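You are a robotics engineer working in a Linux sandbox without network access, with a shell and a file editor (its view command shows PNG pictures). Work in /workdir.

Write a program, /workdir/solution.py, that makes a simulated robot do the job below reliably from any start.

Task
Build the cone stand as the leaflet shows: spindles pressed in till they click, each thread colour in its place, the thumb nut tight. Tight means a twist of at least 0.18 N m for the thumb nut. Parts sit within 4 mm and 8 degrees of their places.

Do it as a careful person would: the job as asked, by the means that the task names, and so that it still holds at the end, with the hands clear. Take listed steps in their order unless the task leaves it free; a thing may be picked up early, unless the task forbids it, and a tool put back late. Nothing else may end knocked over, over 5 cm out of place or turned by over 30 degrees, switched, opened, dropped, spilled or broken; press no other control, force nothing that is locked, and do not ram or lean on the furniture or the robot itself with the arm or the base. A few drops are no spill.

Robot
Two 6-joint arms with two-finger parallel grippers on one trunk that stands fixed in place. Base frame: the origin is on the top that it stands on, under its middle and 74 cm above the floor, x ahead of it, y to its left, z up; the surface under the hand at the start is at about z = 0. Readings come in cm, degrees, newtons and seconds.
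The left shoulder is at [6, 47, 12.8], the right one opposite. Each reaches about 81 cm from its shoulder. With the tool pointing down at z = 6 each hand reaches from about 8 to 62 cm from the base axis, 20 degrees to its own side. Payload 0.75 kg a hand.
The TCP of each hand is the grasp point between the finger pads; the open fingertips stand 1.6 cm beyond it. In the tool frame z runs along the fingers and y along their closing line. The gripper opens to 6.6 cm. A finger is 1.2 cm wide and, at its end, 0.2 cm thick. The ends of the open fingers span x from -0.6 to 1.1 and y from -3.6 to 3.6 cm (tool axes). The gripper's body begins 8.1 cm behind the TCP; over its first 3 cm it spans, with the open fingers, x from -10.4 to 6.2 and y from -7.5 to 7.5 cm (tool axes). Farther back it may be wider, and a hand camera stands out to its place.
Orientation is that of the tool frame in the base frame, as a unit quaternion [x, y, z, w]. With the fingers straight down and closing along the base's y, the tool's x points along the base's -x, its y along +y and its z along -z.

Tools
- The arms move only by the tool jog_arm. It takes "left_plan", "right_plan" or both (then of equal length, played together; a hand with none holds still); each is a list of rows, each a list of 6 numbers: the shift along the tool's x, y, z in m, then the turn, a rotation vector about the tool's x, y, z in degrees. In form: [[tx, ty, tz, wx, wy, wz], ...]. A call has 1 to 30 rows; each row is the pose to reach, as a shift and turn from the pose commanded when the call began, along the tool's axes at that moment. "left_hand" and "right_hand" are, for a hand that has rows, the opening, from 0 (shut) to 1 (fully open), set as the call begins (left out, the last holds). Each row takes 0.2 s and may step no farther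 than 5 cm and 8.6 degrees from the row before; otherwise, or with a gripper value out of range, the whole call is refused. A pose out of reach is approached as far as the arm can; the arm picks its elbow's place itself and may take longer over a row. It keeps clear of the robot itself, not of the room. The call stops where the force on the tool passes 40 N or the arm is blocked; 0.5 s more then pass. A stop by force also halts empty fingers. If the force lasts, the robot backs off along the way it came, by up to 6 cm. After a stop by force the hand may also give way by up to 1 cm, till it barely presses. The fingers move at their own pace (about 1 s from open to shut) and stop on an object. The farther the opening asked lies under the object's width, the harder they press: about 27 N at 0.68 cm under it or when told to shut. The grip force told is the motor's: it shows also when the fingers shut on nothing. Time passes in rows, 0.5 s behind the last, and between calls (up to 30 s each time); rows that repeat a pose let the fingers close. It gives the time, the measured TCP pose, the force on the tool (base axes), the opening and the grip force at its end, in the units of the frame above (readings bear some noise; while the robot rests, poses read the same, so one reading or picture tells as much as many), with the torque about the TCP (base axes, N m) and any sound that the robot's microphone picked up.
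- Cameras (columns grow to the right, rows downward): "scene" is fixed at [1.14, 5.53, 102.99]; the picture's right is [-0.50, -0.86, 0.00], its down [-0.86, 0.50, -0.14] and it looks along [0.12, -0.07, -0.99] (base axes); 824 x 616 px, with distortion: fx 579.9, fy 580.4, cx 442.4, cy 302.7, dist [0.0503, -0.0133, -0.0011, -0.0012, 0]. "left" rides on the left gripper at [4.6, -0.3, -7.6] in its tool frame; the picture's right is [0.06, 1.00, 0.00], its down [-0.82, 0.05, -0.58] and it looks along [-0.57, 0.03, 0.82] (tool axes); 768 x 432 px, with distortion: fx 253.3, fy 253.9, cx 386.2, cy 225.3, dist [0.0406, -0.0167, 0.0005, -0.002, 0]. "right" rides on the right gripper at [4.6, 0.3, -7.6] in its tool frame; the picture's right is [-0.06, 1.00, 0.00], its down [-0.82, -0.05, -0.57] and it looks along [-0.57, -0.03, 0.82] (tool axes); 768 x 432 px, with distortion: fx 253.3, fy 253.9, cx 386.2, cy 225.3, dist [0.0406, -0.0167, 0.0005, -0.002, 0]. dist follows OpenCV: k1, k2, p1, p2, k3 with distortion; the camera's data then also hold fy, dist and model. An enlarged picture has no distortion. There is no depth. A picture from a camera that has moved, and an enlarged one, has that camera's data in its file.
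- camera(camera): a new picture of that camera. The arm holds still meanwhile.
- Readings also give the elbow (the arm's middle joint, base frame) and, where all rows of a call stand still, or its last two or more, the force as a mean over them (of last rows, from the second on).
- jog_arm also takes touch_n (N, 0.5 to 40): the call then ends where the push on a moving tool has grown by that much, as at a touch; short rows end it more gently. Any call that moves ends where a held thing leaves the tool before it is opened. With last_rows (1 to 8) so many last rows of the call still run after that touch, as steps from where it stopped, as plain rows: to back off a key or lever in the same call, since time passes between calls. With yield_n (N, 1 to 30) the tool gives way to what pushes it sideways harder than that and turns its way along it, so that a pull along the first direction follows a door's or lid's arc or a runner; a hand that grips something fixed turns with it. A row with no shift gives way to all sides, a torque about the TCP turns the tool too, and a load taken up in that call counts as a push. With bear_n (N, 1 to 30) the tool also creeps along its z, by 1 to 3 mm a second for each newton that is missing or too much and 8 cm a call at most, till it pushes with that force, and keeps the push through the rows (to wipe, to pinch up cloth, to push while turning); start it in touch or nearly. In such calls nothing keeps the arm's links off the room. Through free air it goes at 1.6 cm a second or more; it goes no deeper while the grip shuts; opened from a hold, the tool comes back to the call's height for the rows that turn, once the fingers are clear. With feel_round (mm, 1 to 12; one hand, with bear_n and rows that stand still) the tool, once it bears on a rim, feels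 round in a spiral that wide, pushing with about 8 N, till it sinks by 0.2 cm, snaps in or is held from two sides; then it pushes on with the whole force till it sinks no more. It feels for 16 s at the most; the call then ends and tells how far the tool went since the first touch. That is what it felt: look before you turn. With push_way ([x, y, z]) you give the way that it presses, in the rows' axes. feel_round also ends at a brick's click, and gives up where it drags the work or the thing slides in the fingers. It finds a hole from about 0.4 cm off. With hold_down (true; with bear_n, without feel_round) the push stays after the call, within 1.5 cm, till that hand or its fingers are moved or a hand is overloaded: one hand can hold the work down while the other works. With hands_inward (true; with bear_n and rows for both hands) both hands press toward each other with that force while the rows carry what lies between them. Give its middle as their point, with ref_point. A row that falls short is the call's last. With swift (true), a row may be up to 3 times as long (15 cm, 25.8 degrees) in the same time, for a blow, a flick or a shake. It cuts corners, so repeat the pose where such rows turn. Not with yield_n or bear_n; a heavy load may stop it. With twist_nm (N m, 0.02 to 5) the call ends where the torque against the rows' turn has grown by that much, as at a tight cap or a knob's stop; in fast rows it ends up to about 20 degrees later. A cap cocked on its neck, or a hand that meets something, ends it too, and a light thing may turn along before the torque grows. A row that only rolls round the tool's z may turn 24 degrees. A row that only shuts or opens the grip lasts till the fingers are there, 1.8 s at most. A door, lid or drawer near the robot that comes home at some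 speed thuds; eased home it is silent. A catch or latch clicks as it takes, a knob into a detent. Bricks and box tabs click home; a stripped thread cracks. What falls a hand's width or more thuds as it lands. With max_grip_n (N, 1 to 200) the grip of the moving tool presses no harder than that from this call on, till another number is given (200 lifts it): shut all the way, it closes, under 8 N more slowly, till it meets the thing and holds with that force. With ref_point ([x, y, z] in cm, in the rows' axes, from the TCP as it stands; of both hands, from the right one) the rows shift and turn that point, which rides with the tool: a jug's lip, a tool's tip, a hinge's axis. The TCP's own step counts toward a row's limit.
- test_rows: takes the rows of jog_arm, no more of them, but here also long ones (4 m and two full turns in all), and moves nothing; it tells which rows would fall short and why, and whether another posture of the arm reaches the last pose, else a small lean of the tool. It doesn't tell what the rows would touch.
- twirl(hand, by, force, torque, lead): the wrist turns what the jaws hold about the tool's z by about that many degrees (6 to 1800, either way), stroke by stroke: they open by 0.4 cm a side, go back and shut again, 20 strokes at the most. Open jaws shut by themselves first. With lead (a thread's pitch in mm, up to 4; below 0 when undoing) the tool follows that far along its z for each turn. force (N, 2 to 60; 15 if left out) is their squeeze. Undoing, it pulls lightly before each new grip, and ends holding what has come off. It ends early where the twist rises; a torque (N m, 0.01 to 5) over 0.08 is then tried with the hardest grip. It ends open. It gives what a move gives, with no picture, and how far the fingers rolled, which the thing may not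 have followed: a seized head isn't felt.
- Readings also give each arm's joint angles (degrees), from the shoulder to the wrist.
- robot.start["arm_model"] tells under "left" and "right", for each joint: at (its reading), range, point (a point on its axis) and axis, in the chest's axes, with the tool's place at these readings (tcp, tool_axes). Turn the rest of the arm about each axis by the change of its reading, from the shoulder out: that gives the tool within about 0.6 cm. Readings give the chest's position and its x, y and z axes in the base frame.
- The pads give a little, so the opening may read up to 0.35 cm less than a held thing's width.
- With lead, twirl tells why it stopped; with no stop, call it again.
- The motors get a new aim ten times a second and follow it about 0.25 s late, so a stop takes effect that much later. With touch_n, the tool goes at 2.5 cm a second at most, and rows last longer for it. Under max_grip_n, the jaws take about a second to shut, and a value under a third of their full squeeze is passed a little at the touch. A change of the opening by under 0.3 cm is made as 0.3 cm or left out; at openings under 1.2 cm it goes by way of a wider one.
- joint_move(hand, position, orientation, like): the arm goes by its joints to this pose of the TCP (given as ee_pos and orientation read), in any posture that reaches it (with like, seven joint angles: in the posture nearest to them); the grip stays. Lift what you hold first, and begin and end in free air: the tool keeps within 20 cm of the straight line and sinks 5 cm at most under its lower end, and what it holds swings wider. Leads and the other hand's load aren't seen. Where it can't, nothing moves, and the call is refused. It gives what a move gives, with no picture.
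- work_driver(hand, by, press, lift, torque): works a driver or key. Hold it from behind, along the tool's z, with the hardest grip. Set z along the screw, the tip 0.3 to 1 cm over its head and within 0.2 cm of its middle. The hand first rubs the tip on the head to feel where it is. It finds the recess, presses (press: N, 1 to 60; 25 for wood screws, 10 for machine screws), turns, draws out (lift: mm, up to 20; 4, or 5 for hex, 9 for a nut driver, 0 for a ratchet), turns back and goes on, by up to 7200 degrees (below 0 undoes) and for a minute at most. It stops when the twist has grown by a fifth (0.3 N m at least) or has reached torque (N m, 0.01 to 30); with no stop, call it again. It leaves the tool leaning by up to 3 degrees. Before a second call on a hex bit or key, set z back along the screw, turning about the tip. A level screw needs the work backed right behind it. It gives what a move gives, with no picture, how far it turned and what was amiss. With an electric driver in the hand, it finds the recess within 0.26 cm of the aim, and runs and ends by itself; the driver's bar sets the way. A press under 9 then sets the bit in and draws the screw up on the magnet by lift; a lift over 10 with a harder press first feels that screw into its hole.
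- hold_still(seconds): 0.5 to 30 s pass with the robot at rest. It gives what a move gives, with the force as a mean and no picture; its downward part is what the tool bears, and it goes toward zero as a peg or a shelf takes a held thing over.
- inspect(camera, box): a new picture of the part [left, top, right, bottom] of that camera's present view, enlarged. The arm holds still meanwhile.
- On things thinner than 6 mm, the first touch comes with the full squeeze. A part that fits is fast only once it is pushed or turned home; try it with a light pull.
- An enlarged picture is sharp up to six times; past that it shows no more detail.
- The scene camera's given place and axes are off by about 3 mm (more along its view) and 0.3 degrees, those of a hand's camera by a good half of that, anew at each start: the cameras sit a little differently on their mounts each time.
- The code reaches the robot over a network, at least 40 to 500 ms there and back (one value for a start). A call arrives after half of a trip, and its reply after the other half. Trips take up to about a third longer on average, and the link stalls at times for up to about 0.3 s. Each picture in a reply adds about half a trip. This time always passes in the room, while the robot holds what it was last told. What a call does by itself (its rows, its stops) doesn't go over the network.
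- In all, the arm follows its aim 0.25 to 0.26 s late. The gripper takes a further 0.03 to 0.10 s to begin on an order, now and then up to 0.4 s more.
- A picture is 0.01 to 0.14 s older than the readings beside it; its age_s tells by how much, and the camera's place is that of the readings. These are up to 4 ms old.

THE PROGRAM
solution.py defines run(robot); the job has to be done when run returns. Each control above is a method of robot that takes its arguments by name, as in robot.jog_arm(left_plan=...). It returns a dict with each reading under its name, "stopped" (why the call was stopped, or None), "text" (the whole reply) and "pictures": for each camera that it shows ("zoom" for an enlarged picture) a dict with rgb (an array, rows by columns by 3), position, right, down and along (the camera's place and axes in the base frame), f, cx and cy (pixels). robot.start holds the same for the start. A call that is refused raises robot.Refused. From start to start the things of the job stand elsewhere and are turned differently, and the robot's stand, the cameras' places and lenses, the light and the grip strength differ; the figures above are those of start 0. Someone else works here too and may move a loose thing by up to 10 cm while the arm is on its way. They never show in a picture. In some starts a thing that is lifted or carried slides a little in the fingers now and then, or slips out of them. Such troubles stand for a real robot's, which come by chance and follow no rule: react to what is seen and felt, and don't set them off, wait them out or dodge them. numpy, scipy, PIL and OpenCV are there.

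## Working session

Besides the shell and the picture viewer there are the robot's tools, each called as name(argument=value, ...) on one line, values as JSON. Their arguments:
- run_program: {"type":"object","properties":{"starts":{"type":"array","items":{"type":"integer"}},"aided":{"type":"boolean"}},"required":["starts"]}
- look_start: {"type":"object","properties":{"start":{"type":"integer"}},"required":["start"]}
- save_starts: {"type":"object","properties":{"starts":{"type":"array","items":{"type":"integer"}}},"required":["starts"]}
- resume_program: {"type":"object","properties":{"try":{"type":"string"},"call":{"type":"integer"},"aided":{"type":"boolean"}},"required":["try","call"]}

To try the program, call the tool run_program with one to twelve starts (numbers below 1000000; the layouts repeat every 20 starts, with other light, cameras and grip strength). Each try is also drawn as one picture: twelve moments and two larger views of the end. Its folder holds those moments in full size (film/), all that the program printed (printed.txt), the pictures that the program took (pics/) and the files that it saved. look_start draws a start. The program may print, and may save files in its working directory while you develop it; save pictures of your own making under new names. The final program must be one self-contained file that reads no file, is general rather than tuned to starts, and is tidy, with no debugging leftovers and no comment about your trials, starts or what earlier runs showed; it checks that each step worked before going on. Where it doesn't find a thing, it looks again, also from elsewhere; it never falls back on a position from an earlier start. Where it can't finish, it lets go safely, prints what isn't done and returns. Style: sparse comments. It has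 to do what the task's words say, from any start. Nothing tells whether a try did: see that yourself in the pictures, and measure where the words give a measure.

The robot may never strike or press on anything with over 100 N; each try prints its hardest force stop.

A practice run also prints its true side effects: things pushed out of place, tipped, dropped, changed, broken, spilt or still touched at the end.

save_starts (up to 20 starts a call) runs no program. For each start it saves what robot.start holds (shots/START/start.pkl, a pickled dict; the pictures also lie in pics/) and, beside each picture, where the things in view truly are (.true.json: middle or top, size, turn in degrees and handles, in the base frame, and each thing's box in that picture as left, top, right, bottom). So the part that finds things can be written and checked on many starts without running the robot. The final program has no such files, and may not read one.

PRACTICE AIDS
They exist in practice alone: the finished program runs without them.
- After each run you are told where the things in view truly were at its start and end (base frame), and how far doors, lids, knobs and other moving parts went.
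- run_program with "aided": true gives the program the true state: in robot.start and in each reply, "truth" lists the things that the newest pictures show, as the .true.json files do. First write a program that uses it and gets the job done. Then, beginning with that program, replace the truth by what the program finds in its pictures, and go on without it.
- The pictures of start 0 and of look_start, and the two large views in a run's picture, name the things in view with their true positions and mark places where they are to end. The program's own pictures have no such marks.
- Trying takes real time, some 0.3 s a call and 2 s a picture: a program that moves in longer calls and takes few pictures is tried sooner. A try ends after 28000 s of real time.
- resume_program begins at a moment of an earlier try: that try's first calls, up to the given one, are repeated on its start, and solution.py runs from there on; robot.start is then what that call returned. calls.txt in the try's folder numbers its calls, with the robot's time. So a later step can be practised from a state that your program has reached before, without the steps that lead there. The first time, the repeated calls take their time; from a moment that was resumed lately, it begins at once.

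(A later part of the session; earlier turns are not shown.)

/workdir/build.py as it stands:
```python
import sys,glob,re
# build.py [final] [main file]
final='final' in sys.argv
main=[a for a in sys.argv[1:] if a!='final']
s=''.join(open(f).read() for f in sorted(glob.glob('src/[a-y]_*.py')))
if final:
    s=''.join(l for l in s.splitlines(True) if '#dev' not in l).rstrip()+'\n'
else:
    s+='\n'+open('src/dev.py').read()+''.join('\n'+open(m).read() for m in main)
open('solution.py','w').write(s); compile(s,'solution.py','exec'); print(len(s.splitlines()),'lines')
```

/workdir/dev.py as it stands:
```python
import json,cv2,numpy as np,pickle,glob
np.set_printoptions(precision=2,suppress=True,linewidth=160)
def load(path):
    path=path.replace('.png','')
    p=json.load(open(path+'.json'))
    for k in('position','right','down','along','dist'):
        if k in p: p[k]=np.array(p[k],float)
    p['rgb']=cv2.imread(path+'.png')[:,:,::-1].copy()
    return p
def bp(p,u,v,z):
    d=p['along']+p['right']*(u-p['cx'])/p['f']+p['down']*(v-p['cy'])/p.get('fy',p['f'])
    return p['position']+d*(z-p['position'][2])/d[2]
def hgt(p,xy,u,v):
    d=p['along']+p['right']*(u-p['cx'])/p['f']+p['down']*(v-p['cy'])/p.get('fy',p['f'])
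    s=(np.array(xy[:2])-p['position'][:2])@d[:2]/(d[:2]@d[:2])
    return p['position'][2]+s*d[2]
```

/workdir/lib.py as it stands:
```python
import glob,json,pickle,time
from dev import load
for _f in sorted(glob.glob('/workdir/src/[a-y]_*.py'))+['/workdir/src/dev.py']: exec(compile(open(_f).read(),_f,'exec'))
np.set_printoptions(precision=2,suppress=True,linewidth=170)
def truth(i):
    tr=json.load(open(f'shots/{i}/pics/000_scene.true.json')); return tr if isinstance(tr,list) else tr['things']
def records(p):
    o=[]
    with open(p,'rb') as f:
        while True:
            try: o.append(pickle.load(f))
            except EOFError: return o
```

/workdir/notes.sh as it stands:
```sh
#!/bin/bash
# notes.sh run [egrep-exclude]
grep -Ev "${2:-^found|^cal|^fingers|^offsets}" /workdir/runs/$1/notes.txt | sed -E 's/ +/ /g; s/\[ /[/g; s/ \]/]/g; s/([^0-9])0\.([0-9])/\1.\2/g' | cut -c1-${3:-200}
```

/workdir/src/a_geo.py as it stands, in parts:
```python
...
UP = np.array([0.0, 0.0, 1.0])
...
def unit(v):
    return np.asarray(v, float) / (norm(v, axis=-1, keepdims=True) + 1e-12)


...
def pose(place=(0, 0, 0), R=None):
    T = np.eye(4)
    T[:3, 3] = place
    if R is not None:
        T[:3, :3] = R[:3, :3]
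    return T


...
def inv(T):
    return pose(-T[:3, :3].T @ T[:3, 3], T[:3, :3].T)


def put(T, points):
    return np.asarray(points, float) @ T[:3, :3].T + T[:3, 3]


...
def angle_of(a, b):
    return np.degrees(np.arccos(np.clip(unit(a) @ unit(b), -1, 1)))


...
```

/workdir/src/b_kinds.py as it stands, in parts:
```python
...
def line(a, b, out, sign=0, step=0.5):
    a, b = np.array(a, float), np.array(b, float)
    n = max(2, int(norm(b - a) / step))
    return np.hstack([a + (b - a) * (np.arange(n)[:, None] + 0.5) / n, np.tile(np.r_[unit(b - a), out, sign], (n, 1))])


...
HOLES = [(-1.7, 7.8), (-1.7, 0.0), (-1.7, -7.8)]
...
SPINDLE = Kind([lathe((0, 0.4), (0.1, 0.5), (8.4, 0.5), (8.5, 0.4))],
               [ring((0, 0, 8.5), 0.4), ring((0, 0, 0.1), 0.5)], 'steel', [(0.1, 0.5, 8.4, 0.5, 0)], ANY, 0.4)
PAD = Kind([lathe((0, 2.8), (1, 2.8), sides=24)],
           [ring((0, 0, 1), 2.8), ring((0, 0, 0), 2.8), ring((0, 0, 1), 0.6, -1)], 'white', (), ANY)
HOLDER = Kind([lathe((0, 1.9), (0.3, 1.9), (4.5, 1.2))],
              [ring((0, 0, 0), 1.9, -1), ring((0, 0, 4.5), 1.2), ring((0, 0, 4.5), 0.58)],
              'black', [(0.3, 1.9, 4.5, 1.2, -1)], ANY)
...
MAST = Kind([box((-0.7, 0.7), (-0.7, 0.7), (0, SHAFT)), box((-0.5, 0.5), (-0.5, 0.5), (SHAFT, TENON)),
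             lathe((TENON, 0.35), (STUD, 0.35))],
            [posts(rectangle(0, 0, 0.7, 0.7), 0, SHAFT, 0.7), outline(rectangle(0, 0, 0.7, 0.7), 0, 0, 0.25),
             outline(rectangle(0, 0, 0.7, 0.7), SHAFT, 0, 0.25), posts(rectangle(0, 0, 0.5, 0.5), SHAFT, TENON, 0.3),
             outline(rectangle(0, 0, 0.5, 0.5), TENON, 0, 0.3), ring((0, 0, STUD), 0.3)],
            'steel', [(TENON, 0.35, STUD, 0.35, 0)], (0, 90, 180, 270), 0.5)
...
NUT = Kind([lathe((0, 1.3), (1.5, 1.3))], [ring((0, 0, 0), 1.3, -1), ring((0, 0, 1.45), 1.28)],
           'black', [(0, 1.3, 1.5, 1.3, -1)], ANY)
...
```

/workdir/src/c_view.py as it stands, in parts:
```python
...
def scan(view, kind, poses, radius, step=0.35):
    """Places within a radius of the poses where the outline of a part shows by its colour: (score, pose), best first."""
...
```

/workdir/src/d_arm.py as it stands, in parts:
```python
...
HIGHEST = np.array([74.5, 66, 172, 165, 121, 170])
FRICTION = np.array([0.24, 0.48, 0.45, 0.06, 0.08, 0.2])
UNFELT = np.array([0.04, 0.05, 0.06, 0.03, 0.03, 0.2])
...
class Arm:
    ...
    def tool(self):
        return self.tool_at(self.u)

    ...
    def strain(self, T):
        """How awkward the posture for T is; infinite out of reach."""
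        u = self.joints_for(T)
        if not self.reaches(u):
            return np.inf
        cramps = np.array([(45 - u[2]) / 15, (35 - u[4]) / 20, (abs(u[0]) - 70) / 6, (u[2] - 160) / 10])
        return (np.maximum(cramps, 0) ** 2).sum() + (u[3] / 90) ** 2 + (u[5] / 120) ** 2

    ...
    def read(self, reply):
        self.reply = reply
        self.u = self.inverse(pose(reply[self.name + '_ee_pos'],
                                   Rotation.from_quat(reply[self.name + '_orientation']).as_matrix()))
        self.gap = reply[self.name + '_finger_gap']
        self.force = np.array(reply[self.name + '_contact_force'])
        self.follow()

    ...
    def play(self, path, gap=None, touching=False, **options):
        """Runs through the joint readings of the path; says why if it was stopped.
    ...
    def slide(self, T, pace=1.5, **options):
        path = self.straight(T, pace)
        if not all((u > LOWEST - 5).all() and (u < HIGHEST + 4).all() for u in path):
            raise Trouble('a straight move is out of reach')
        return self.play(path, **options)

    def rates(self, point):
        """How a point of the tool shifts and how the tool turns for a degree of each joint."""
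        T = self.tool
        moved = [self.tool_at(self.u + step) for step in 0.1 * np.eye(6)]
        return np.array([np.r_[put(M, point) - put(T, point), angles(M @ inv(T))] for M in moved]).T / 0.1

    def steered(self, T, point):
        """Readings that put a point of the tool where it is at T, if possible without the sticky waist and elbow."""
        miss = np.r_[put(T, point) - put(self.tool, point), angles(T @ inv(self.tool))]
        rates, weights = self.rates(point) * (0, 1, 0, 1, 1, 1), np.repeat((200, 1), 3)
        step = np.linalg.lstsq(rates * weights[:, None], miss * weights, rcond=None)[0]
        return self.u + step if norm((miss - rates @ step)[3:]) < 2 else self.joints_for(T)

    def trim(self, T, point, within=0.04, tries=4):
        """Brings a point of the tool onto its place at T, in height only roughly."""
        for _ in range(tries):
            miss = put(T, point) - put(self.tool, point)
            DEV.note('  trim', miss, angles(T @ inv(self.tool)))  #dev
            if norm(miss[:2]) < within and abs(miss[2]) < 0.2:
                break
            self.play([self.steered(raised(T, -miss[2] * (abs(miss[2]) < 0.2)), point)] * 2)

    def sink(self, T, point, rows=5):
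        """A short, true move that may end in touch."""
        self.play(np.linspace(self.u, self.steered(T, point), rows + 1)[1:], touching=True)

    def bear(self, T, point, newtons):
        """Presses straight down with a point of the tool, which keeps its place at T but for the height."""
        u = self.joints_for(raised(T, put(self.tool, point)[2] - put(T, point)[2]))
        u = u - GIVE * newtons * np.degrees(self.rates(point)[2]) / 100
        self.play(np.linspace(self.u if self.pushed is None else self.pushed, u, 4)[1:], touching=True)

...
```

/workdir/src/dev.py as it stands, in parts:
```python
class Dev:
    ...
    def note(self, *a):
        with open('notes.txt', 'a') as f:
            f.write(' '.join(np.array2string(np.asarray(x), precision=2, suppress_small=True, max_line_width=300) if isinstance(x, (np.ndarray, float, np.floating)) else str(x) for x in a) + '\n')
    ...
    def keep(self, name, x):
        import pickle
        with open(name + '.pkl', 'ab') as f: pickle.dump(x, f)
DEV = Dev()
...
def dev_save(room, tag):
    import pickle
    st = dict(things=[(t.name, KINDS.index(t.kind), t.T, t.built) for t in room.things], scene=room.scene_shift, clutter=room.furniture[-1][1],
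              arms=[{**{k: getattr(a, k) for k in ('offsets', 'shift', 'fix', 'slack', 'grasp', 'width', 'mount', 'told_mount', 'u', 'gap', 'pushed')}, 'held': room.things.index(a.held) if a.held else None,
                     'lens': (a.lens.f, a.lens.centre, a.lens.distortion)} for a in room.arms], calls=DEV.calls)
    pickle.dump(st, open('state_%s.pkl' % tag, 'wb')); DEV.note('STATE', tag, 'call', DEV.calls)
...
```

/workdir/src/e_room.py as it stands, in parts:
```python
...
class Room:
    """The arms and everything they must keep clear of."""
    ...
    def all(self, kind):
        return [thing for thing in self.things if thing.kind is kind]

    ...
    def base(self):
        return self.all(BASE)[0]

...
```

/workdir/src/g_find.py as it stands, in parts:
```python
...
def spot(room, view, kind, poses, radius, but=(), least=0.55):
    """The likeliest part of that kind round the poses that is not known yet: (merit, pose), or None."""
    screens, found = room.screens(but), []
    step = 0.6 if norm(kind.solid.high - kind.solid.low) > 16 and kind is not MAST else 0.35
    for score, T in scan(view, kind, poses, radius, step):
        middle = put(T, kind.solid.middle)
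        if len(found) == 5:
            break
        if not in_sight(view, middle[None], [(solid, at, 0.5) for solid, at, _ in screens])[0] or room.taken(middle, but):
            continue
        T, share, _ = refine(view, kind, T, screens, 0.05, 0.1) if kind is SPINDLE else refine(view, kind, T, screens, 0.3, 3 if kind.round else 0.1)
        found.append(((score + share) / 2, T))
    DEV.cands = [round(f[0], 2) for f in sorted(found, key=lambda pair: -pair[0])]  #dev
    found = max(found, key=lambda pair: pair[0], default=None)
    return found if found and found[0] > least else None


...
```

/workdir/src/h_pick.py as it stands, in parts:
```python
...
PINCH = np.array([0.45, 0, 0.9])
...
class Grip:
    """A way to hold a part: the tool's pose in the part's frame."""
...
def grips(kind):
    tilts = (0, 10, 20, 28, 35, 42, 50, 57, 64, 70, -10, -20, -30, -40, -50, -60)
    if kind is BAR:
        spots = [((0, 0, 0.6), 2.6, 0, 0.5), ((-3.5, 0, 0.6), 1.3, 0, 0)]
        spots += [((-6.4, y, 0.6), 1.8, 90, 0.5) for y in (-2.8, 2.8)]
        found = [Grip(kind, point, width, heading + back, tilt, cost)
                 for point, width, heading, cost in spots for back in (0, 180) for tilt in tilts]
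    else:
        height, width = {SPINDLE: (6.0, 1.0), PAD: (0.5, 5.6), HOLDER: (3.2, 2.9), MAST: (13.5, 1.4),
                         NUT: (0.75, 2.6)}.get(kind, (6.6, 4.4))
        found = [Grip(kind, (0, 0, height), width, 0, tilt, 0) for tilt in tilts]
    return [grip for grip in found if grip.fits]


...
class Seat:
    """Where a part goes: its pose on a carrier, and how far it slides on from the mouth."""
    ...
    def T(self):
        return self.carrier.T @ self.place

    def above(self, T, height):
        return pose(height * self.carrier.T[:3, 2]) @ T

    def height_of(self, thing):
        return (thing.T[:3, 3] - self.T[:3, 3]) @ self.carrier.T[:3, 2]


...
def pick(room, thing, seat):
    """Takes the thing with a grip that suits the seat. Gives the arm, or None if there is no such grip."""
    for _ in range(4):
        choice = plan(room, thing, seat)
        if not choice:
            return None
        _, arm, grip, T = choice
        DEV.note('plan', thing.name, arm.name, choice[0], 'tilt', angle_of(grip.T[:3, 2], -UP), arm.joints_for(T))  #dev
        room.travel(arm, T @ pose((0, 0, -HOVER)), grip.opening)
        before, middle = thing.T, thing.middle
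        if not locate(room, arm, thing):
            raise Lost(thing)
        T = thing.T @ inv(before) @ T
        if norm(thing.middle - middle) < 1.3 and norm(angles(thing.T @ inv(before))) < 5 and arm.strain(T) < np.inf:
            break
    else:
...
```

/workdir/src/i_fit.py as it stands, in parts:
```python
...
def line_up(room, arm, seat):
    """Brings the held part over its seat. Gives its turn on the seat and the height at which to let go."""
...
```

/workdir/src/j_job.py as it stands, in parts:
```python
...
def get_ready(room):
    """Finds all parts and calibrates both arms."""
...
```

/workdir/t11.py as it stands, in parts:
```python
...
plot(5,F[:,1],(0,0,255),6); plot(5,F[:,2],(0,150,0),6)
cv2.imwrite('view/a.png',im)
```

```bash
cd /workdir; python3 - <<'E'
p='src/d_arm.py'; s=open(p).read()
s=s.replace("cramps = np.array([(45 - u[2]) / 15,","cramps = np.array([(62 - u[2]) / 14,")
s=s.replace("def trim(self, T, point, within=0.04, tries=4):","def trim(self, T, point, within=0.1, tries=2):")
s=s.replace("""    def bear(self, T""","""    def stir(self, point, radius):
        \"\"\"Leads a touching point round in a spiral, out and in again, by the wrist.\"\"\"
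        share = np.linspace(0, 1, 30)
        shifts = radius * np.minimum(share / 0.7, (1 - share) / 0.3) * np.array([np.cos(21 * share), np.sin(21 * share)])
        steps = np.linalg.solve(np.vstack([self.rates(point)[:2, 3:], self.tool[:3, 2] @ self.rates(point)[3:, 3:]]),
                                np.vstack([shifts, 0 * share]))
        self.play(self.pushed + np.c_[np.zeros((30, 3)), steps.T], touching=True)

    def bear(self, T""")
open(p,'w').write(s)
p='src/g_find.py'; s=open(p).read()
s=s.replace("""    for score, T in scan(view, kind, poses, radius, step):
        middle""","""    for score, T in [(0.7, T) for T in poses if radius < 3] + scan(view, kind, poses, radius, step):
        middle""")
open(p,'w').write(s)
E
cat > m_osc.py <<'E'
@dev_guard
def run(robot):
    room = Room(robot); get_ready(room); dev_save(room, 'ready'); base = room.base
    hole = sorted(HOLES, key=lambda h: put(base.T, (*h, 0))[1])[0]
    seat = Seat(base, pose((*hole, 0.8)), 1.2)
    thing = min((t for t in room.all(SPINDLE) if not t.built), key=lambda t: t.T[1, 3])
    arm = pick(room, thing, seat); part = thing
    for mode in ('stir', 'feel'):
      for aside in ((0, 0), (.15, 0), (0, .15), (-.25, 0), (0, -.25), (.25, .1), (0, .3), (1.5, 0)):
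        turned, drop = line_up(room, arm, seat)
        goal = lambda h: seat.above(seat.T @ pose((*aside, 0)) @ turned @ arm.grasp, seat.entry + h)
        foot = inv(arm.grasp)[:3, 3]
        state = lambda: np.r_[seat.entry - seat.height_of(part), put(inv(seat.T), part.T[:3, 3])[:2]]
        arm.slide(goal(0.9), 0.6); arm.trim(goal(0.45), foot); a = state()
        if mode == 'stir':
            arm.sink(goal(-0.7), foot); b = state(); F = arm.force
            if b[0] < 0.35: arm.stir(foot, 0.5)
        else:
            way = -UP - 0.3 * unit((arm.tool[:3, 3] - arm.shoulder) * (1, 1, 0)); b = a
            arm.play([arm.u] * 3, bear_n=4, feel_round=4, push_way=(arm.tool[:3, :3].T @ way).tolist()); F = arm.force
        DEV.note('RES', mode, aside, a, b, state(), F, arm.u[2])
        arm.slide(goal(1.8), 0.8)
E
python3 build.py m_osc.py
```

```text
1410 lines
```

run_program(starts=[3,5])

```text
start 3: the program ran to its end; ended at 403 s after 171 calls; force stops 0; side effects: cs pin2 is still touched; picture: runs/014_start3/film.png
truly, at the start (base frame, cm): cone stand base middle [36.2, -2.2, 3.3], turned -90.0 degrees; foam pad middle [35.9, 26.8, 1.1], turned 155.0 degrees; cone holder middle [28.5, -27.3, 2.9], turned 114.0 degrees; thread cone middle [32.0, -19.3, 5.4], turned -90.0 degrees; foam pad middle [34.9, 17.4, 1.1], turned -77.0 degrees; cone holder middle [11.8, -33.6, 2.3], turned 32.0 degrees; thread cone middle [38.9, -20.8, 5.4], turned 179.0 degrees; foam pad middle [44.5, 31.8, 0.8], turned 93.0 degrees; cone holder middle [31.7, -33.8, 2.9], turned -136.0 degrees; thread cone middle [41.2, -31.6, 5.4], turned 17.0 degrees; square mast middle [47.7, -1.8, 2.0], turned 39.0 degrees; thread guide bar middle [22.2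, -2.2, 1.2], turned 90.0 degrees; steel spindle middle [24.7, 25.3, 5.4], turned 90.0 degrees; steel spindle middle [24.7, 20.5, 5.4], turned 90.0 degrees; steel spindle middle [24.7, 15.7, 5.4], turned 90.0 degrees; thumb nut middle [43.2, 16.3, 1.4], turned 90.0 degrees
truly, at the end (base frame, cm): cone stand base middle [36.1, -2.2, 3.3], turned -90.0 degrees; foam pad middle [35.9, 26.8, 1.1], turned 155.0 degrees; cone holder middle [28.5, -27.3, 2.9], turned 114.0 degrees; thread cone middle [32.0, -19.3, 5.4], turned -90.0 degrees; foam pad middle [34.9, 17.4, 1.1], turned -77.0 degrees; cone holder middle [11.8, -33.6, 2.3], turned 32.0 degrees; thread cone middle [38.9, -20.8, 5.4], turned 179.0 degrees; foam pad middle [44.5, 31.9, 0.8], turned 93.0 degrees; cone holder middle [31.7, -33.8, 2.9], turned -136.0 degrees; thread cone middle [41.2, -31.6, 5.4], turned 17.0 degrees; square mast middle [47.7, -1.7, 2.0], turned 30.0 degrees; thread guide bar middle [22.2, -2.2, 1.2], turned 90.0 degrees; steel spindle middle [24.7, 25.3, 5.4], turned 90.0 degrees; steel spindle middle [24.7, 20.5, 5.4], turned 90.0 degrees; steel spindle middle [34.6, -9.9, 8.9], turned 79.0 degrees; thumb nut middle [43.2, 16.3, 1.4], turned 90.0 degrees
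CRASH Trouble('the spindle does not show over its place')

start 5: the program ran to its end; ended at 346 s after 161 calls; force stops 0; side effects: cs pin2 is still touched; picture: runs/014_start5/film.png
truly, at the start (base frame, cm): cone stand base middle [25.6, 0.3, 3.3], turned -90.0 degrees; foam pad middle [23.5, 27.8, 1.1], turned -90.0 degrees; cone holder middle [9.5, -19.3, 2.9], turned -122.0 degrees; thread cone middle [23.7, -18.2, 5.4], turned -90.0 degrees; foam pad middle [22.2, 18.8, 1.1], turned 18.0 degrees; cone holder middle [11.9, -26.8, 2.9], turned 8.0 degrees; thread cone middle [34.6, -18.6, 5.4], turned -117.0 degrees; foam pad middle [32.4, 23.9, 1.1], turned -139.0 degrees; cone holder middle [14.7, -33.7, 2.5], turned 41.0 degrees; thread cone middle [38.4, -30.2, 5.4], turned 51.0 degrees; square mast middle [37.1, 0.8, 2.0], turned 30.0 degrees; thread guide bar middle [11.6, 0.3, 1.2], turned 90.0 degrees; steel spindle middle [14.0, 27.8, 5.4], turned 90.0 degrees; steel spindle middle [14.0, 23.0, 5.4], turned 90.0 degrees; steel spindle middle [14.1, 18.2, 5.4], turned 90.0 degrees; thumb nut middle [35.8, 15.6, 1.4], turned 150.0 degrees
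truly, at the end (base frame, cm): cone stand base middle [24.9, 0.7, 3.3], turned -93.0 degrees; foam pad middle [23.5, 27.8, 1.1], turned -90.0 degrees; cone holder middle [9.5, -19.3, 2.9], turned -122.0 degrees; thread cone middle [23.7, -18.2, 5.4], turned -90.0 degrees; foam pad middle [22.1, 18.8, 1.1], turned 18.0 degrees; cone holder middle [11.9, -26.8, 2.9], turned 8.0 degrees; thread cone middle [34.6, -18.5, 5.4], turned -117.0 degrees; foam pad middle [32.4, 24.0, 1.1], turned -139.0 degrees; cone holder middle [14.7, -33.7, 2.5], turned 41.0 degrees; thread cone middle [38.4, -30.2, 5.4], turned 51.0 degrees; square mast middle [37.1, 0.8, 2.0], turned 33.0 degrees; thread guide bar middle [11.6, 0.3, 1.2], turned 90.0 degrees; steel spindle middle [14.0, 27.8, 5.4], turned 90.0 degrees; steel spindle middle [14.0, 23.0, 5.4], turned 90.0 degrees; steel spindle middle [24.0, -7.1, 10.5], turned 38.0 degrees; thumb nut middle [35.8, 15.6, 1.4], turned 150.0 degrees
CRASH Trouble('the spindle does not show over its place')
```

```bash
cd /workdir; for r in 014_start3 014_start5; do ./notes.sh $r | grep -E 'RES|plan|locate|CRASH|Error|lined|!!' | sed -E 's/^lined spindle \[[^]]*\] /   /; s/release 0.//; s/; the commanded pose is now the measured one//; s/the left tool went since the first touch//; s/!! left call//' | awk '/^   /{printf "%s",$0; next}{print}' | cut -c1-170; done
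```

```text
plan spindle right 1.76 tilt 35. [70.78 42.03 60.43 6.69 45.32 -6.58]
locate spindle .82 [.94 .93] moved [-.09 .19 -.01] z 1.27 free 2.47 [-.05 -.18 -.09]
   [-.05 .12 -.32] [-.17 -.5 -.01] RES stir (0, 0) [-.5 .06 -0.] [-.09 .43 .27] [-.02 .56 .3] [-2.3 -3. 9.4] 111.92
   [-.1 .05 -.04] [-.05 3.78 .06] RES stir (.15, 0) [-.31 .1 -.08] [.35 .16 .21] [.65 .06 .2] [-.6 -1.2 4.9] 115.65
   [-.24 -.16 -.12] [-.41 .44 .5] RES stir (0, .15) [-.39 -.03 .13] [-.07 .13 .37] [.04 .23 .53] [-2.5 -3.1 10.7] 113.
   [.06 .14 -.15] [.41 1.31 -.74] RES stir (-.25, 0) [-.44 -.2 -.04] [-.01 -.2 .2] [.12 -.05 .31] [-2.1 -3.2 9.7] 114.67
   [-.17 .01 -.12] [-.59 1.57 1.07] RES stir (0, -.25) [-.54 .05 -.24] [.08 .11 -.08] [.18 .17 .03] [-.3 -2.4 7.3] 111.02
   [.02 .01 -.11] [-.45 2.12 .37] RES stir (.25, .1) [-.36 .25 .16] [.45 .18 .07] [.45 .18 .07] [-.6 -.4 5.] 111.56
   [.04 .05 -.1] [.04 -1.1 .17] RES stir (0, .3) [-.49 .05 .32] [.04 .07 .44] [.08 .47 .55] [-4.5 -3.9 5.1] 109.75
   [.08 .15 -.22] [-.49 -1.64 -.33] RES stir (1.5, 0) [-.54 1.55 .03] [.03 1.83 .16] [.09 1.97 .42] [-2.8 -4.6 5.4] 107.6
   [.01 -.02 -.18] [-.17 -2.78 -.24]  !! right call 104 the right tool went since the first touch: [-.61, -.04, -.53]
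RES feel (0, 0) [-.45 -.01 .15] [-.45 -.01 .15] [.91 -.4 .05] [-2.4 -4. 10.5] 110.52
   [-.2 -.16 .04] [-.27 2.43 -.6]    [-.25 -.06 .09] [-.46 1.13 .64]  !! right call 115 the right tool went since the first touch: [-.69, -.22, -.29]
RES feel (.15, 0) [-.39 .07 -.06] [-.39 .07 -.06] [.36 -.69 -.16] [-5.2 -5.3 9.1] 114.22
   [.47 -.13 .41] [.51 2.4 -.14]    [.08 .05 -.05] [.03 -.96 .12]  !! right call 125 the right tool went since the first touch: [.28, .31, -.24]
RES feel (0, .15) [-.43 .03 .07] [-.43 .03 .07] [.26 .54 .59] [.2 2.1 6.] 109.33
   [-.18 -.02 -.11] [.66 -1.96 -.79]  !! right call 133 the right tool went since the first touch: [-.2, -.04, -.41]
RES feel (-.25, 0) [-.93 .01 .02] [-.93 .01 .02] [-.53 -.33 -.04] [-3.6 -2.6 7.1] 111.01
   [-.8 .08 -.2] [0. 1.78 .31]    [-.69 .02 -.25] [.3 .65 -.39]  !! right call 144 the right tool went since the first touch: [-.82, -.21, -.39] / stopped in row 3 (right
RES feel (0, -.25) [-.1 -.32 -.22] [-.1 -.32 -.22] [.5 -1.37 -.58] [0. 1.1 -.3] 112.29
   [-.43 -.02 -.16] [-.36 -5.33 .49]    [.03 .02 .16] [-.33 -5.04 .24]    [-.25 .07 -.1] [-.46 1.07 -.34]  !! right call 158 the right tool went since the first touch: [-
RES feel (.25, .1) [-.32 .22 .14] [-.32 .22 .14] [.39 -.01 -.29] [1.5 -.2 3.] 110.1
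   [-.28 -.05 .18] [-.86 -1.23 .76]    [.13 -.13 -.2] [.14 -3.84 -.19]    [.18 .15 -.07] [.46 .07 -.33]    [-.15 -.07 -.04] [-.44 -2.33 .41] CRASH Traceback (most recent 
plan spindle left .76 tilt 20. [-72.1 -14.6 138.24 -10.4 34.81 22.68]
locate spindle .94 [.96 .98] moved [.15 .17 -.02] z 1.11 free 1.43 [0. .08 -.15]
   [-.09 .33 .03] [.69 -.1 .6] RES stir (0, 0) [-.26 -.04 .01] [.44 -.03 -.02] [.44 -.03 -.02] [-2.7 7.6 2.9] 68.75
   [.12 .07 -.16] [-.08 -1.09 .07] RES stir (.15, 0) [-.59 .16 0.] [.07 .18 -.26] [.08 .16 -.57] [-2.4 7.9 3.9] 65.82
   [0. .07 -.05] [.02 3.97 -.35] RES stir (0, .15) [-.43 -.02 .07] [.35 -.07 .06] [.35 -.07 .06] [-.7 3.8 2.9] 72.66
   [.06 .05 -.04] [.18 -.78 -.16] RES stir (-.25, 0) [-.41 -.22 -.04] [.11 -.18 -.13] [.69 -.12 .09] [1.3 .7 4.3] 71.67
   [.04 -.04 -.2] [-.18 -4.71 -.05] RES stir (0, -.25) [-.28 -.01 -.1] [.08 .05 -.53] [.08 .02 -.96] [-1.5 7. 2.9] 63.19
   [.26 .14 -.04] [.3 -2.87 -.42] RES stir (.25, .1) [-.37 .21 .11] [.08 .33 -.03] [.11 .3 -.36] [-2. 7.5 3.8] 59.7
   [.18 -.1 .02] [-.26 -.9 .2] RES stir (0, .3) [-.24 .12 .4] [.07 .11 .19] [.13 .26 .17] [-2.2 5.4 4.8] 59.91
   [.21 -.07 -.31] [-.52 -1.53 .29] RES stir (1.5, 0) [-.5 1.6 -.13] [-.14 1.53 -.2] [-.03 1.55 -.29] [-3.7 8.2 4.8] 50.9
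   [-.2 .05 .06] [-.13 -.38 .2]   107 : [-.13, .5, -.42]
RES feel (0, 0) [-.5 -.06 .06] [-.5 -.06 .06] [1.09 -.16 .4] [4.1 -9.8 2.6] 62.19
   [-.21 .6 -.32] [-.19 -6.37 -1.87]    [.33 .36 -.21] [.08 .3 -.36]   117 : [-.42, .36, -.21]
RES feel (.15, 0) [-.56 .15 -.01] [-.56 .15 -.01] [.23 -.2 .33] [.4 -3.8 9.5] 51.55
   [0. .28 -.07] [.44 -1.94 -.33]   125 : [-.12, .03, -.6]
RES feel (0, .15) [-.16 -.04 .08] [-.16 -.04 .08] [1.06 -.18 -.03] [3. -9.7 6.4] 52.08
   [.37 .11 .15] [-.65 -4.57 -.45]   132 : [-.16, -.05, -.87] / heard: snap / stopped in row 3 (left hand): it sank and bears again, or is held from two sides; the comman
RES feel (-.25, 0) [-.58 -.24 -.06] [-.58 -.24 -.06] [1.4 -.26 -.1] [1.1 -7. 3.9] 37.72
  133 heard: pop
   [.56 -.43 .42] [.48 -1.19 -1.42]   140 : [-.59, .4, -.27]
RES feel (0, -.25) [-.57 -.05 -.1] [-.57 -.05 -.1] [.27 -.68 .3] [-3. 2.9 5.6] 52.3
   [.01 -.1 1.15] [1.11 1.76 -.44]   148 : [-.26, .28, -.34]
RES feel (.25, .1) [-.64 .28 -.07] [-.64 .28 -.07] [1.1 -.08 .32] [-3.8 6.9 5.] 50.34
   [.38 .17 -.41] [0. -3.02 .17]    [-.72 .08 1.53] [1.08 1.72 .21]    [-.42 -.06 -.07] [-1.41 1.34 .09]    [-.01 .89 .6] [.13 -.25 .17] CRASH Traceback (most recent call
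```

```bash
cd /workdir; python3 - <<'E'
p='src/d_arm.py'; s=open(p).read()
a=s.index("    def sink("); b=s.index("    def bear(")
s=s[:a]+'''    def creep(self, T, point):
        """A short step toward T that adds to the push of the steps before it."""
        start = self.u if self.pushed is None else self.pushed
        self.play([start + self.steered(T, point) - self.u] * 2, touching=True)

    def relax(self):
        if self.pushed is not None:
            self.play(np.linspace(self.pushed, self.u, 3)[1:])

'''+s[b:]
s=s.replace("FRICTION = np.array([0.24, 0.48,","FRICTION = np.array([0.27, 0.55,")
open(p,'w').write(s)
p='src/h_pick.py'; s=open(p).read()
s=s.replace("""        height, width = {SPINDLE: (6.0, 1.0), PAD: (0.5, 5.6), HOLDER: (3.2, 2.9), MAST: (13.5, 1.4),
                         NUT: (0.75, 2.6)}.get(kind, (6.6, 4.4))
        found = [Grip(kind, (0, 0, height), width, 0, tilt, 0) for tilt in tilts]""","""        heights, width = {SPINDLE: ((4.0, 5.5, 7.0), 1.0), PAD: ((0.5,), 5.6), HOLDER: ((3.2,), 2.9), MAST: ((13.5,), 1.4),
                          NUT: ((0.75,), 2.6)}.get(kind, ((6.6,), 4.4))
        found = [Grip(kind, (0, 0, height), width, 0, tilt, k) for k, height in enumerate(heights) for tilt in tilts]""")
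s=s.replace("'tilt', angle_of(grip.T[:3, 2], -UP),","'tilt', angle_of(grip.T[:3, 2], -UP), 'at', put(grip.T, PINCH),")
open(p,'w').write(s)
E
cat > m_osc.py <<'E'
@dev_guard
def run(robot):
    room = Room(robot); get_ready(room); dev_save(room, 'ready'); base = room.base
    hole = sorted(HOLES, key=lambda h: put(base.T, (*h, 0))[1])[1]
    seat = Seat(base, pose((*hole, 0.8)), 1.2)
    thing = min((t for t in room.all(SPINDLE) if not t.built), key=lambda t: t.T[1, 3])
    arm = pick(room, thing, seat); part = thing; rng = np.random.default_rng(1)
    for rep in range(7):
        turned, drop = line_up(room, arm, seat)
        foot = inv(arm.grasp)[:3, 3]; aside = np.zeros(2)
        goal = lambda h: seat.above(seat.T @ pose((*aside, 0)) @ turned @ arm.grasp, seat.entry + h)
        height = lambda: seat.height_of(part) - seat.entry
        state = lambda: np.r_[height(), put(inv(seat.T), part.T[:3, 3])[:2]]
        arm.slide(goal(0.8), 0.6)
        for tap in range(5):
            aside = rng.uniform(-.12, .12, 2) * (tap > 0); log = [state()]; stalls = 0
            for k in range(9):
                h = height()
                arm.creep(goal(h - 0.25), foot); log.append(state())
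                stalls = stalls + 1 if h - 0.1 < height() < 0.2 else 0
                if stalls == 2 or height() < -0.4: break
            DEV.keep('taps', (rep, aside, np.array(log), arm.force, arm.pushed - arm.u))
            arm.play([arm.steered(goal(0.5), foot)] * 2)
            if height() < 0.25: arm.play([arm.steered(goal(0.5), foot)] * 2)
        arm.slide(goal(1.8), 0.8)
E
python3 build.py m_osc.py; cat > t12.py <<'E'
from lib import *
import sys
ims=[]
for d in sorted(glob.glob('runs/%s_*'%sys.argv[1])):
    if not glob.glob(d+'/taps.pkl'): continue
    im=np.full((400,400,3),255,np.uint8); P=lambda p:(int(200+500*p[0]),int(200-500*p[1]))
    for r in (50,100,150): cv2.circle(im,(200,200),r,(200,200,200))
    o=''
    for k,(rep,aside,log,F,lead) in enumerate(records(d+'/taps.pkl')):
        ok=log[-1,0]<-0.4; i=np.argmax(log[:,0]<0.08) if (log[:,0]<0.08).any() else len(log)-1
        cv2.circle(im,P(log[i,1:]),4,(0,160,0) if ok else (0,0,255),-1); cv2.line(im,P(log[i,1:]),P(log[-1,1:]),(0,160,0) if ok else (0,0,255)); cv2.line(im,P(log[i,1:]),P(log[max(i-1,0),1:]),(200,200,200))
        o+=('+' if ok else '-')+str(len(log)-1)+(' ' if k%5<4 else ' | ')
        if k in (0,1,2,11): print('   ',np.round(log[:,0],2),F)
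    print(d,o); cv2.putText(im,d[5:],(5,15),0,.5,0); ims.append(im)
cv2.imwrite('view/a.png',np.hstack(ims))
E
```

```text
1410 lines
```

run_program(starts=[3,5,19])

```text
start 3: the program ran to its end; ended at 180 s after 103 calls; force stops 0; side effects: cs pin2 is still touched; picture: runs/015_start3/film.png
truly, at the start (base frame, cm): cone stand base middle [36.2, -2.2, 3.3], turned -90.0 degrees; foam pad middle [35.9, 26.8, 1.1], turned 155.0 degrees; cone holder middle [28.5, -27.3, 2.9], turned 114.0 degrees; thread cone middle [32.0, -19.3, 5.4], turned -90.0 degrees; foam pad middle [34.9, 17.4, 1.1], turned -77.0 degrees; cone holder middle [11.8, -33.6, 2.3], turned 32.0 degrees; thread cone middle [38.9, -20.8, 5.4], turned 179.0 degrees; foam pad middle [44.5, 31.8, 0.8], turned 93.0 degrees; cone holder middle [31.7, -33.8, 2.9], turned -136.0 degrees; thread cone middle [41.2, -31.6, 5.4], turned 17.0 degrees; square mast middle [47.7, -1.8, 2.0], turned 39.0 degrees; thread guide bar middle [22.2, -2.2, 1.2], turned 90.0 degrees; steel spindle middle [24.7, 25.3, 5.4], turned 90.0 degrees; steel spindle middle [24.7, 20.5, 5.4], turned 90.0 degrees; steel spindle middle [24.7, 15.7, 5.4], turned 90.0 degrees; thumb nut middle [43.2, 16.3, 1.4], turned 90.0 degrees
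truly, at the end (base frame, cm): cone stand base middle [36.3, -2.2, 3.3], turned -90.0 degrees; foam pad middle [35.9, 26.8, 1.1], turned 155.0 degrees; cone holder middle [28.5, -27.3, 2.9], turned 114.0 degrees; thread cone middle [22.5, -17.6, 5.4], turned -91.0 degrees; foam pad middle [34.9, 17.4, 1.1], turned -77.0 degrees; cone holder middle [11.8, -33.6, 2.3], turned 32.0 degrees; thread cone middle [38.9, -20.8, 5.4], turned 179.0 degrees; foam pad middle [44.5, 31.8, 0.8], turned 93.0 degrees; thread cone middle [41.2, -31.6, 5.4], turned 17.0 degrees; square mast middle [47.7, -1.8, 2.0], turned 37.0 degrees; thread guide bar middle [22.2, -2.2, 1.2], turned 90.0 degrees; steel spindle middle [24.7, 25.3, 5.4], turned 90.0 degrees; steel spindle middle [24.7, 20.5, 5.4], turned 90.0 degrees; steel spindle middle [34.4, -2.0, 8.2], turned 64.0 degrees; thumb nut middle [43.2, 16.3, 1.4], turned 90.0 degrees; cone stand board middle [34.2, -2.2, 0.7], turned -90.0 degrees
CRASH Trouble('the spindle does not show over its place')

start 5: the program ran to its end; ended at 357 s after 303 calls; force stops 0; side effects: cs pin2 is still touched; picture: runs/015_start5/film.png
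truly, at the start (base frame, cm): cone stand base middle [25.6, 0.3, 3.3], turned -90.0 degrees; foam pad middle [23.5, 27.8, 1.1], turned -90.0 degrees; cone holder middle [9.5, -19.3, 2.9], turned -122.0 degrees; thread cone middle [23.7, -18.2, 5.4], turned -90.0 degrees; foam pad middle [22.2, 18.8, 1.1], turned 18.0 degrees; cone holder middle [11.9, -26.8, 2.9], turned 8.0 degrees; thread cone middle [34.6, -18.6, 5.4], turned -117.0 degrees; foam pad middle [32.4, 23.9, 1.1], turned -139.0 degrees; cone holder middle [14.7, -33.7, 2.5], turned 41.0 degrees; thread cone middle [38.4, -30.2, 5.4], turned 51.0 degrees; square mast middle [37.1, 0.8, 2.0], turned 30.0 degrees; thread guide bar middle [11.6, 0.3, 1.2], turned 90.0 degrees; steel spindle middle [14.0, 27.8, 5.4], turned 90.0 degrees; steel spindle middle [14.0, 23.0, 5.4], turned 90.0 degrees; steel spindle middle [14.1, 18.2, 5.4], turned 90.0 degrees; thumb nut middle [35.8, 15.6, 1.4], turned 150.0 degrees
truly, at the end (base frame, cm): cone stand base middle [25.7, 0.3, 3.3], turned -90.0 degrees; foam pad middle [23.6, 27.8, 1.1], turned -90.0 degrees; cone holder middle [9.5, -19.4, 2.9], turned -122.0 degrees; thread cone middle [23.7, -18.2, 5.4], turned -90.0 degrees; foam pad middle [22.2, 18.8, 1.1], turned 18.0 degrees; cone holder middle [11.9, -26.8, 2.9], turned 8.0 degrees; thread cone middle [34.6, -18.6, 5.4], turned -117.0 degrees; foam pad middle [32.5, 23.9, 1.1], turned -139.0 degrees; cone holder middle [14.8, -33.7, 2.5], turned 41.0 degrees; thread cone middle [38.5, -30.3, 5.4], turned 51.0 degrees; square mast middle [37.2, 0.8, 2.0], turned 22.0 degrees; thread guide bar middle [11.7, 0.3, 1.2], turned 90.0 degrees; steel spindle middle [14.1, 27.8, 5.4], turned 90.0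 degrees; steel spindle middle [14.1, 23.0, 5.4], turned 90.0 degrees; steel spindle middle [24.0, 0.4, 8.5], turned 117.0 degrees; thumb nut middle [35.8, 15.5, 1.4], turned 150.0 degrees

start 19: the program ran to its end; ended at 368 s after 347 calls; force stops 0; side effects: cs pin2 is still touched; picture: runs/015_start19/film.png
truly, at the start (base frame, cm): cone stand base middle [33.2, -2.7, 3.3], turned -91.0 degrees; foam pad middle [46.4, 24.3, 1.0], turned -27.0 degrees; cone holder middle [16.0, -22.2, 2.9], turned 57.0 degrees; thread cone middle [32.1, -19.7, 5.4], turned -161.0 degrees; foam pad middle [29.2, 16.3, 1.1], turned -90.0 degrees; cone holder middle [23.5, -26.6, 2.9], turned -74.0 degrees; thread cone middle [43.1, -21.1, 5.4], turned -80.0 degrees; foam pad middle [35.5, 29.9, 1.1], turned -144.0 degrees; cone holder middle [16.7, -32.9, 2.9], turned 153.0 degrees; thread cone middle [30.5, -32.6, 5.4], turned 174.0 degrees; square mast middle [42.7, -1.8, 2.0], turned 14.0 degrees; thread guide bar middle [17.2, -2.2, 1.2], turned 90.0 degrees; steel spindle middle [19.7, 25.3, 5.4], turned 90.0 degrees; steel spindle middle [19.7, 20.5, 5.4], turned 90.0 degrees; steel spindle middle [19.7, 15.7, 5.4], turned 90.0 degrees; thumb nut middle [35.8, 13.5, 1.4], turned -105.0 degrees
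truly, at the end (base frame, cm): cone stand base middle [33.2, -2.7, 3.3], turned -91.0 degrees; foam pad middle [46.4, 24.3, 1.0], turned -26.0 degrees; cone holder middle [16.0, -22.2, 2.9], turned 57.0 degrees; thread cone middle [32.1, -19.7, 5.4], turned -161.0 degrees; foam pad middle [29.2, 16.3, 1.1], turned -90.0 degrees; thread cone middle [43.1, -21.1, 5.4], turned -80.0 degrees; foam pad middle [35.5, 30.0, 1.1], turned -144.0 degrees; cone holder middle [16.7, -32.9, 2.9], turned 153.0 degrees; thread cone middle [30.5, -32.6, 5.4], turned 174.0 degrees; square mast middle [42.7, -1.8, 2.0], turned 11.0 degrees; thread guide bar middle [17.2, -2.2, 1.2], turned 90.0 degrees; steel spindle middle [19.7, 20.5, 5.4], turned 90.0 degrees; steel spindle middle [31.8, -2.7, 8.6], turned 107.0 degrees; thumb nut middle [35.8, 13.5, 1.4], turned -105.0 degrees; cone stand board middle [29.2, -2.2, 0.7], turned -90.0 degrees; cone stand leaflet middle [57.9, -4.6, 13.3], turned -90.0 degrees
```

```bash
cd /workdir; python3 t12.py 015; for r in 015_start3 015_start5 015_start19; do ./notes.sh $r | grep -E 'plan|CRASH|Error|lined|!!' | sed -E 's/^lined spindle \[[^]]*\] \[[^]]*\] /   /; s/release 0.//' | awk '/^   /{printf "%s",$0; next}{print}' | cut -c1-200; echo; done
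```

```text
    [ 0.97  0.48  0.02 -0.08 -0.08 -0.09] [-4.   9.4  5.3]
    [ 0.52  0.32  0.24 -0.03 -0.29 -0.3  -0.44] [-4.3  8.4  3.6]
    [ 0.47  0.5   0.47  0.18 -0.09 -0.09 -0.3  -0.31 -0.33] [0.  1.2 3.7]
    [ 0.57  0.5   0.48  0.32  0.03  0.04 -0.2  -0.27 -0.37 -0.54] [-0.1  2.3  5.1]
runs/015_start19 -5 +6 -8 +7 -9 | +9 +8 -3 +9 +6 | -5 +9 -6 +8 -8 | -7 -6 -5 -9 -7 | +7 +6 +6 +7 -7 | -7 -6 +7 -5 -7 | +8 -6 +7 -8 -5 | 
    [1.36 1.35 1.35 1.35 1.35 1.34 1.31 1.29 1.3  1.32] [-3.5  3.7 15.2]
    [1.31 1.32 1.31 1.25 1.14 1.13 1.12 1.11 1.1  1.05] [-3.   2.2 17.6]
    [1.06 1.07 1.07 1.05 0.96 0.95 0.95 0.93 0.91 0.9 ] [-2.8  4.2 19.6]
runs/015_start3 -9 -9 -9 +8 +5 | 
    [ 0.57  0.44  0.32  0.05 -0.12 -0.36 -0.42] [-0.3  2.8  3.9]
    [ 0.51  0.32  0.3  -0.   -0.08 -0.27 -0.39 -0.59] [0.3 0.9 4.5]
    [ 0.42  0.42  0.18 -0.04 -0.01 -0.01] [-0.4  3.8  7.5]
    [0.41 0.34 0.2  0.07 0.06 0.04] [-0.2  0.2  7.9]
runs/015_start5 +6 +7 -5 -4 -5 | +8 -5 -7 -6 -5 | -6 -5 -5 -5 -5 | +7 +6 +7 +6 -4 | +7 +5 +6 +8 +7 | +7 -5 -4 -4 -5 | +7 +6 +5 +7 +7 | 
plan spindle left .53 tilt 10. at [0. 0. 4.] [-56.38 5.19 117.76 -4.75 49.5 24.29]
   [1.09 3.79 -.18]    [.33 9.26 -.62]    [-.54 .44 .5]    [1.17 10.37 -.7]    [-.03 .42 .13]    [.14 -.37 .13]    [.51 -6.86 -.42] CRASH Traceback (most recent call last):

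plan spindle left .48 tilt 10. at [0. 0. 4.] [-72.58 -6.26 132.21 -8.41 43.04 35.47]
   [1.44 1.63 .31]    [-.16 -1.79 .17]    [-0. 3.77 .25]    [-.31 3.41 .35]    [.19 2.03 .07]    [-.31 -.5 .17]    [.22 1.53 .42] 

plan spindle left .23 tilt 10. at [0. 0. 4.] [-66.81 1.27 123.45 .1 45.24 7.07]
   [1.4 1.07 0.]    [-.36 -.06 .01]    [.19 3.97 -.19]    [-.51 3.09 .18]    [-.28 2.95 .17]    [-.71 .62 -0.]    [.27 .31 -.26] 
```

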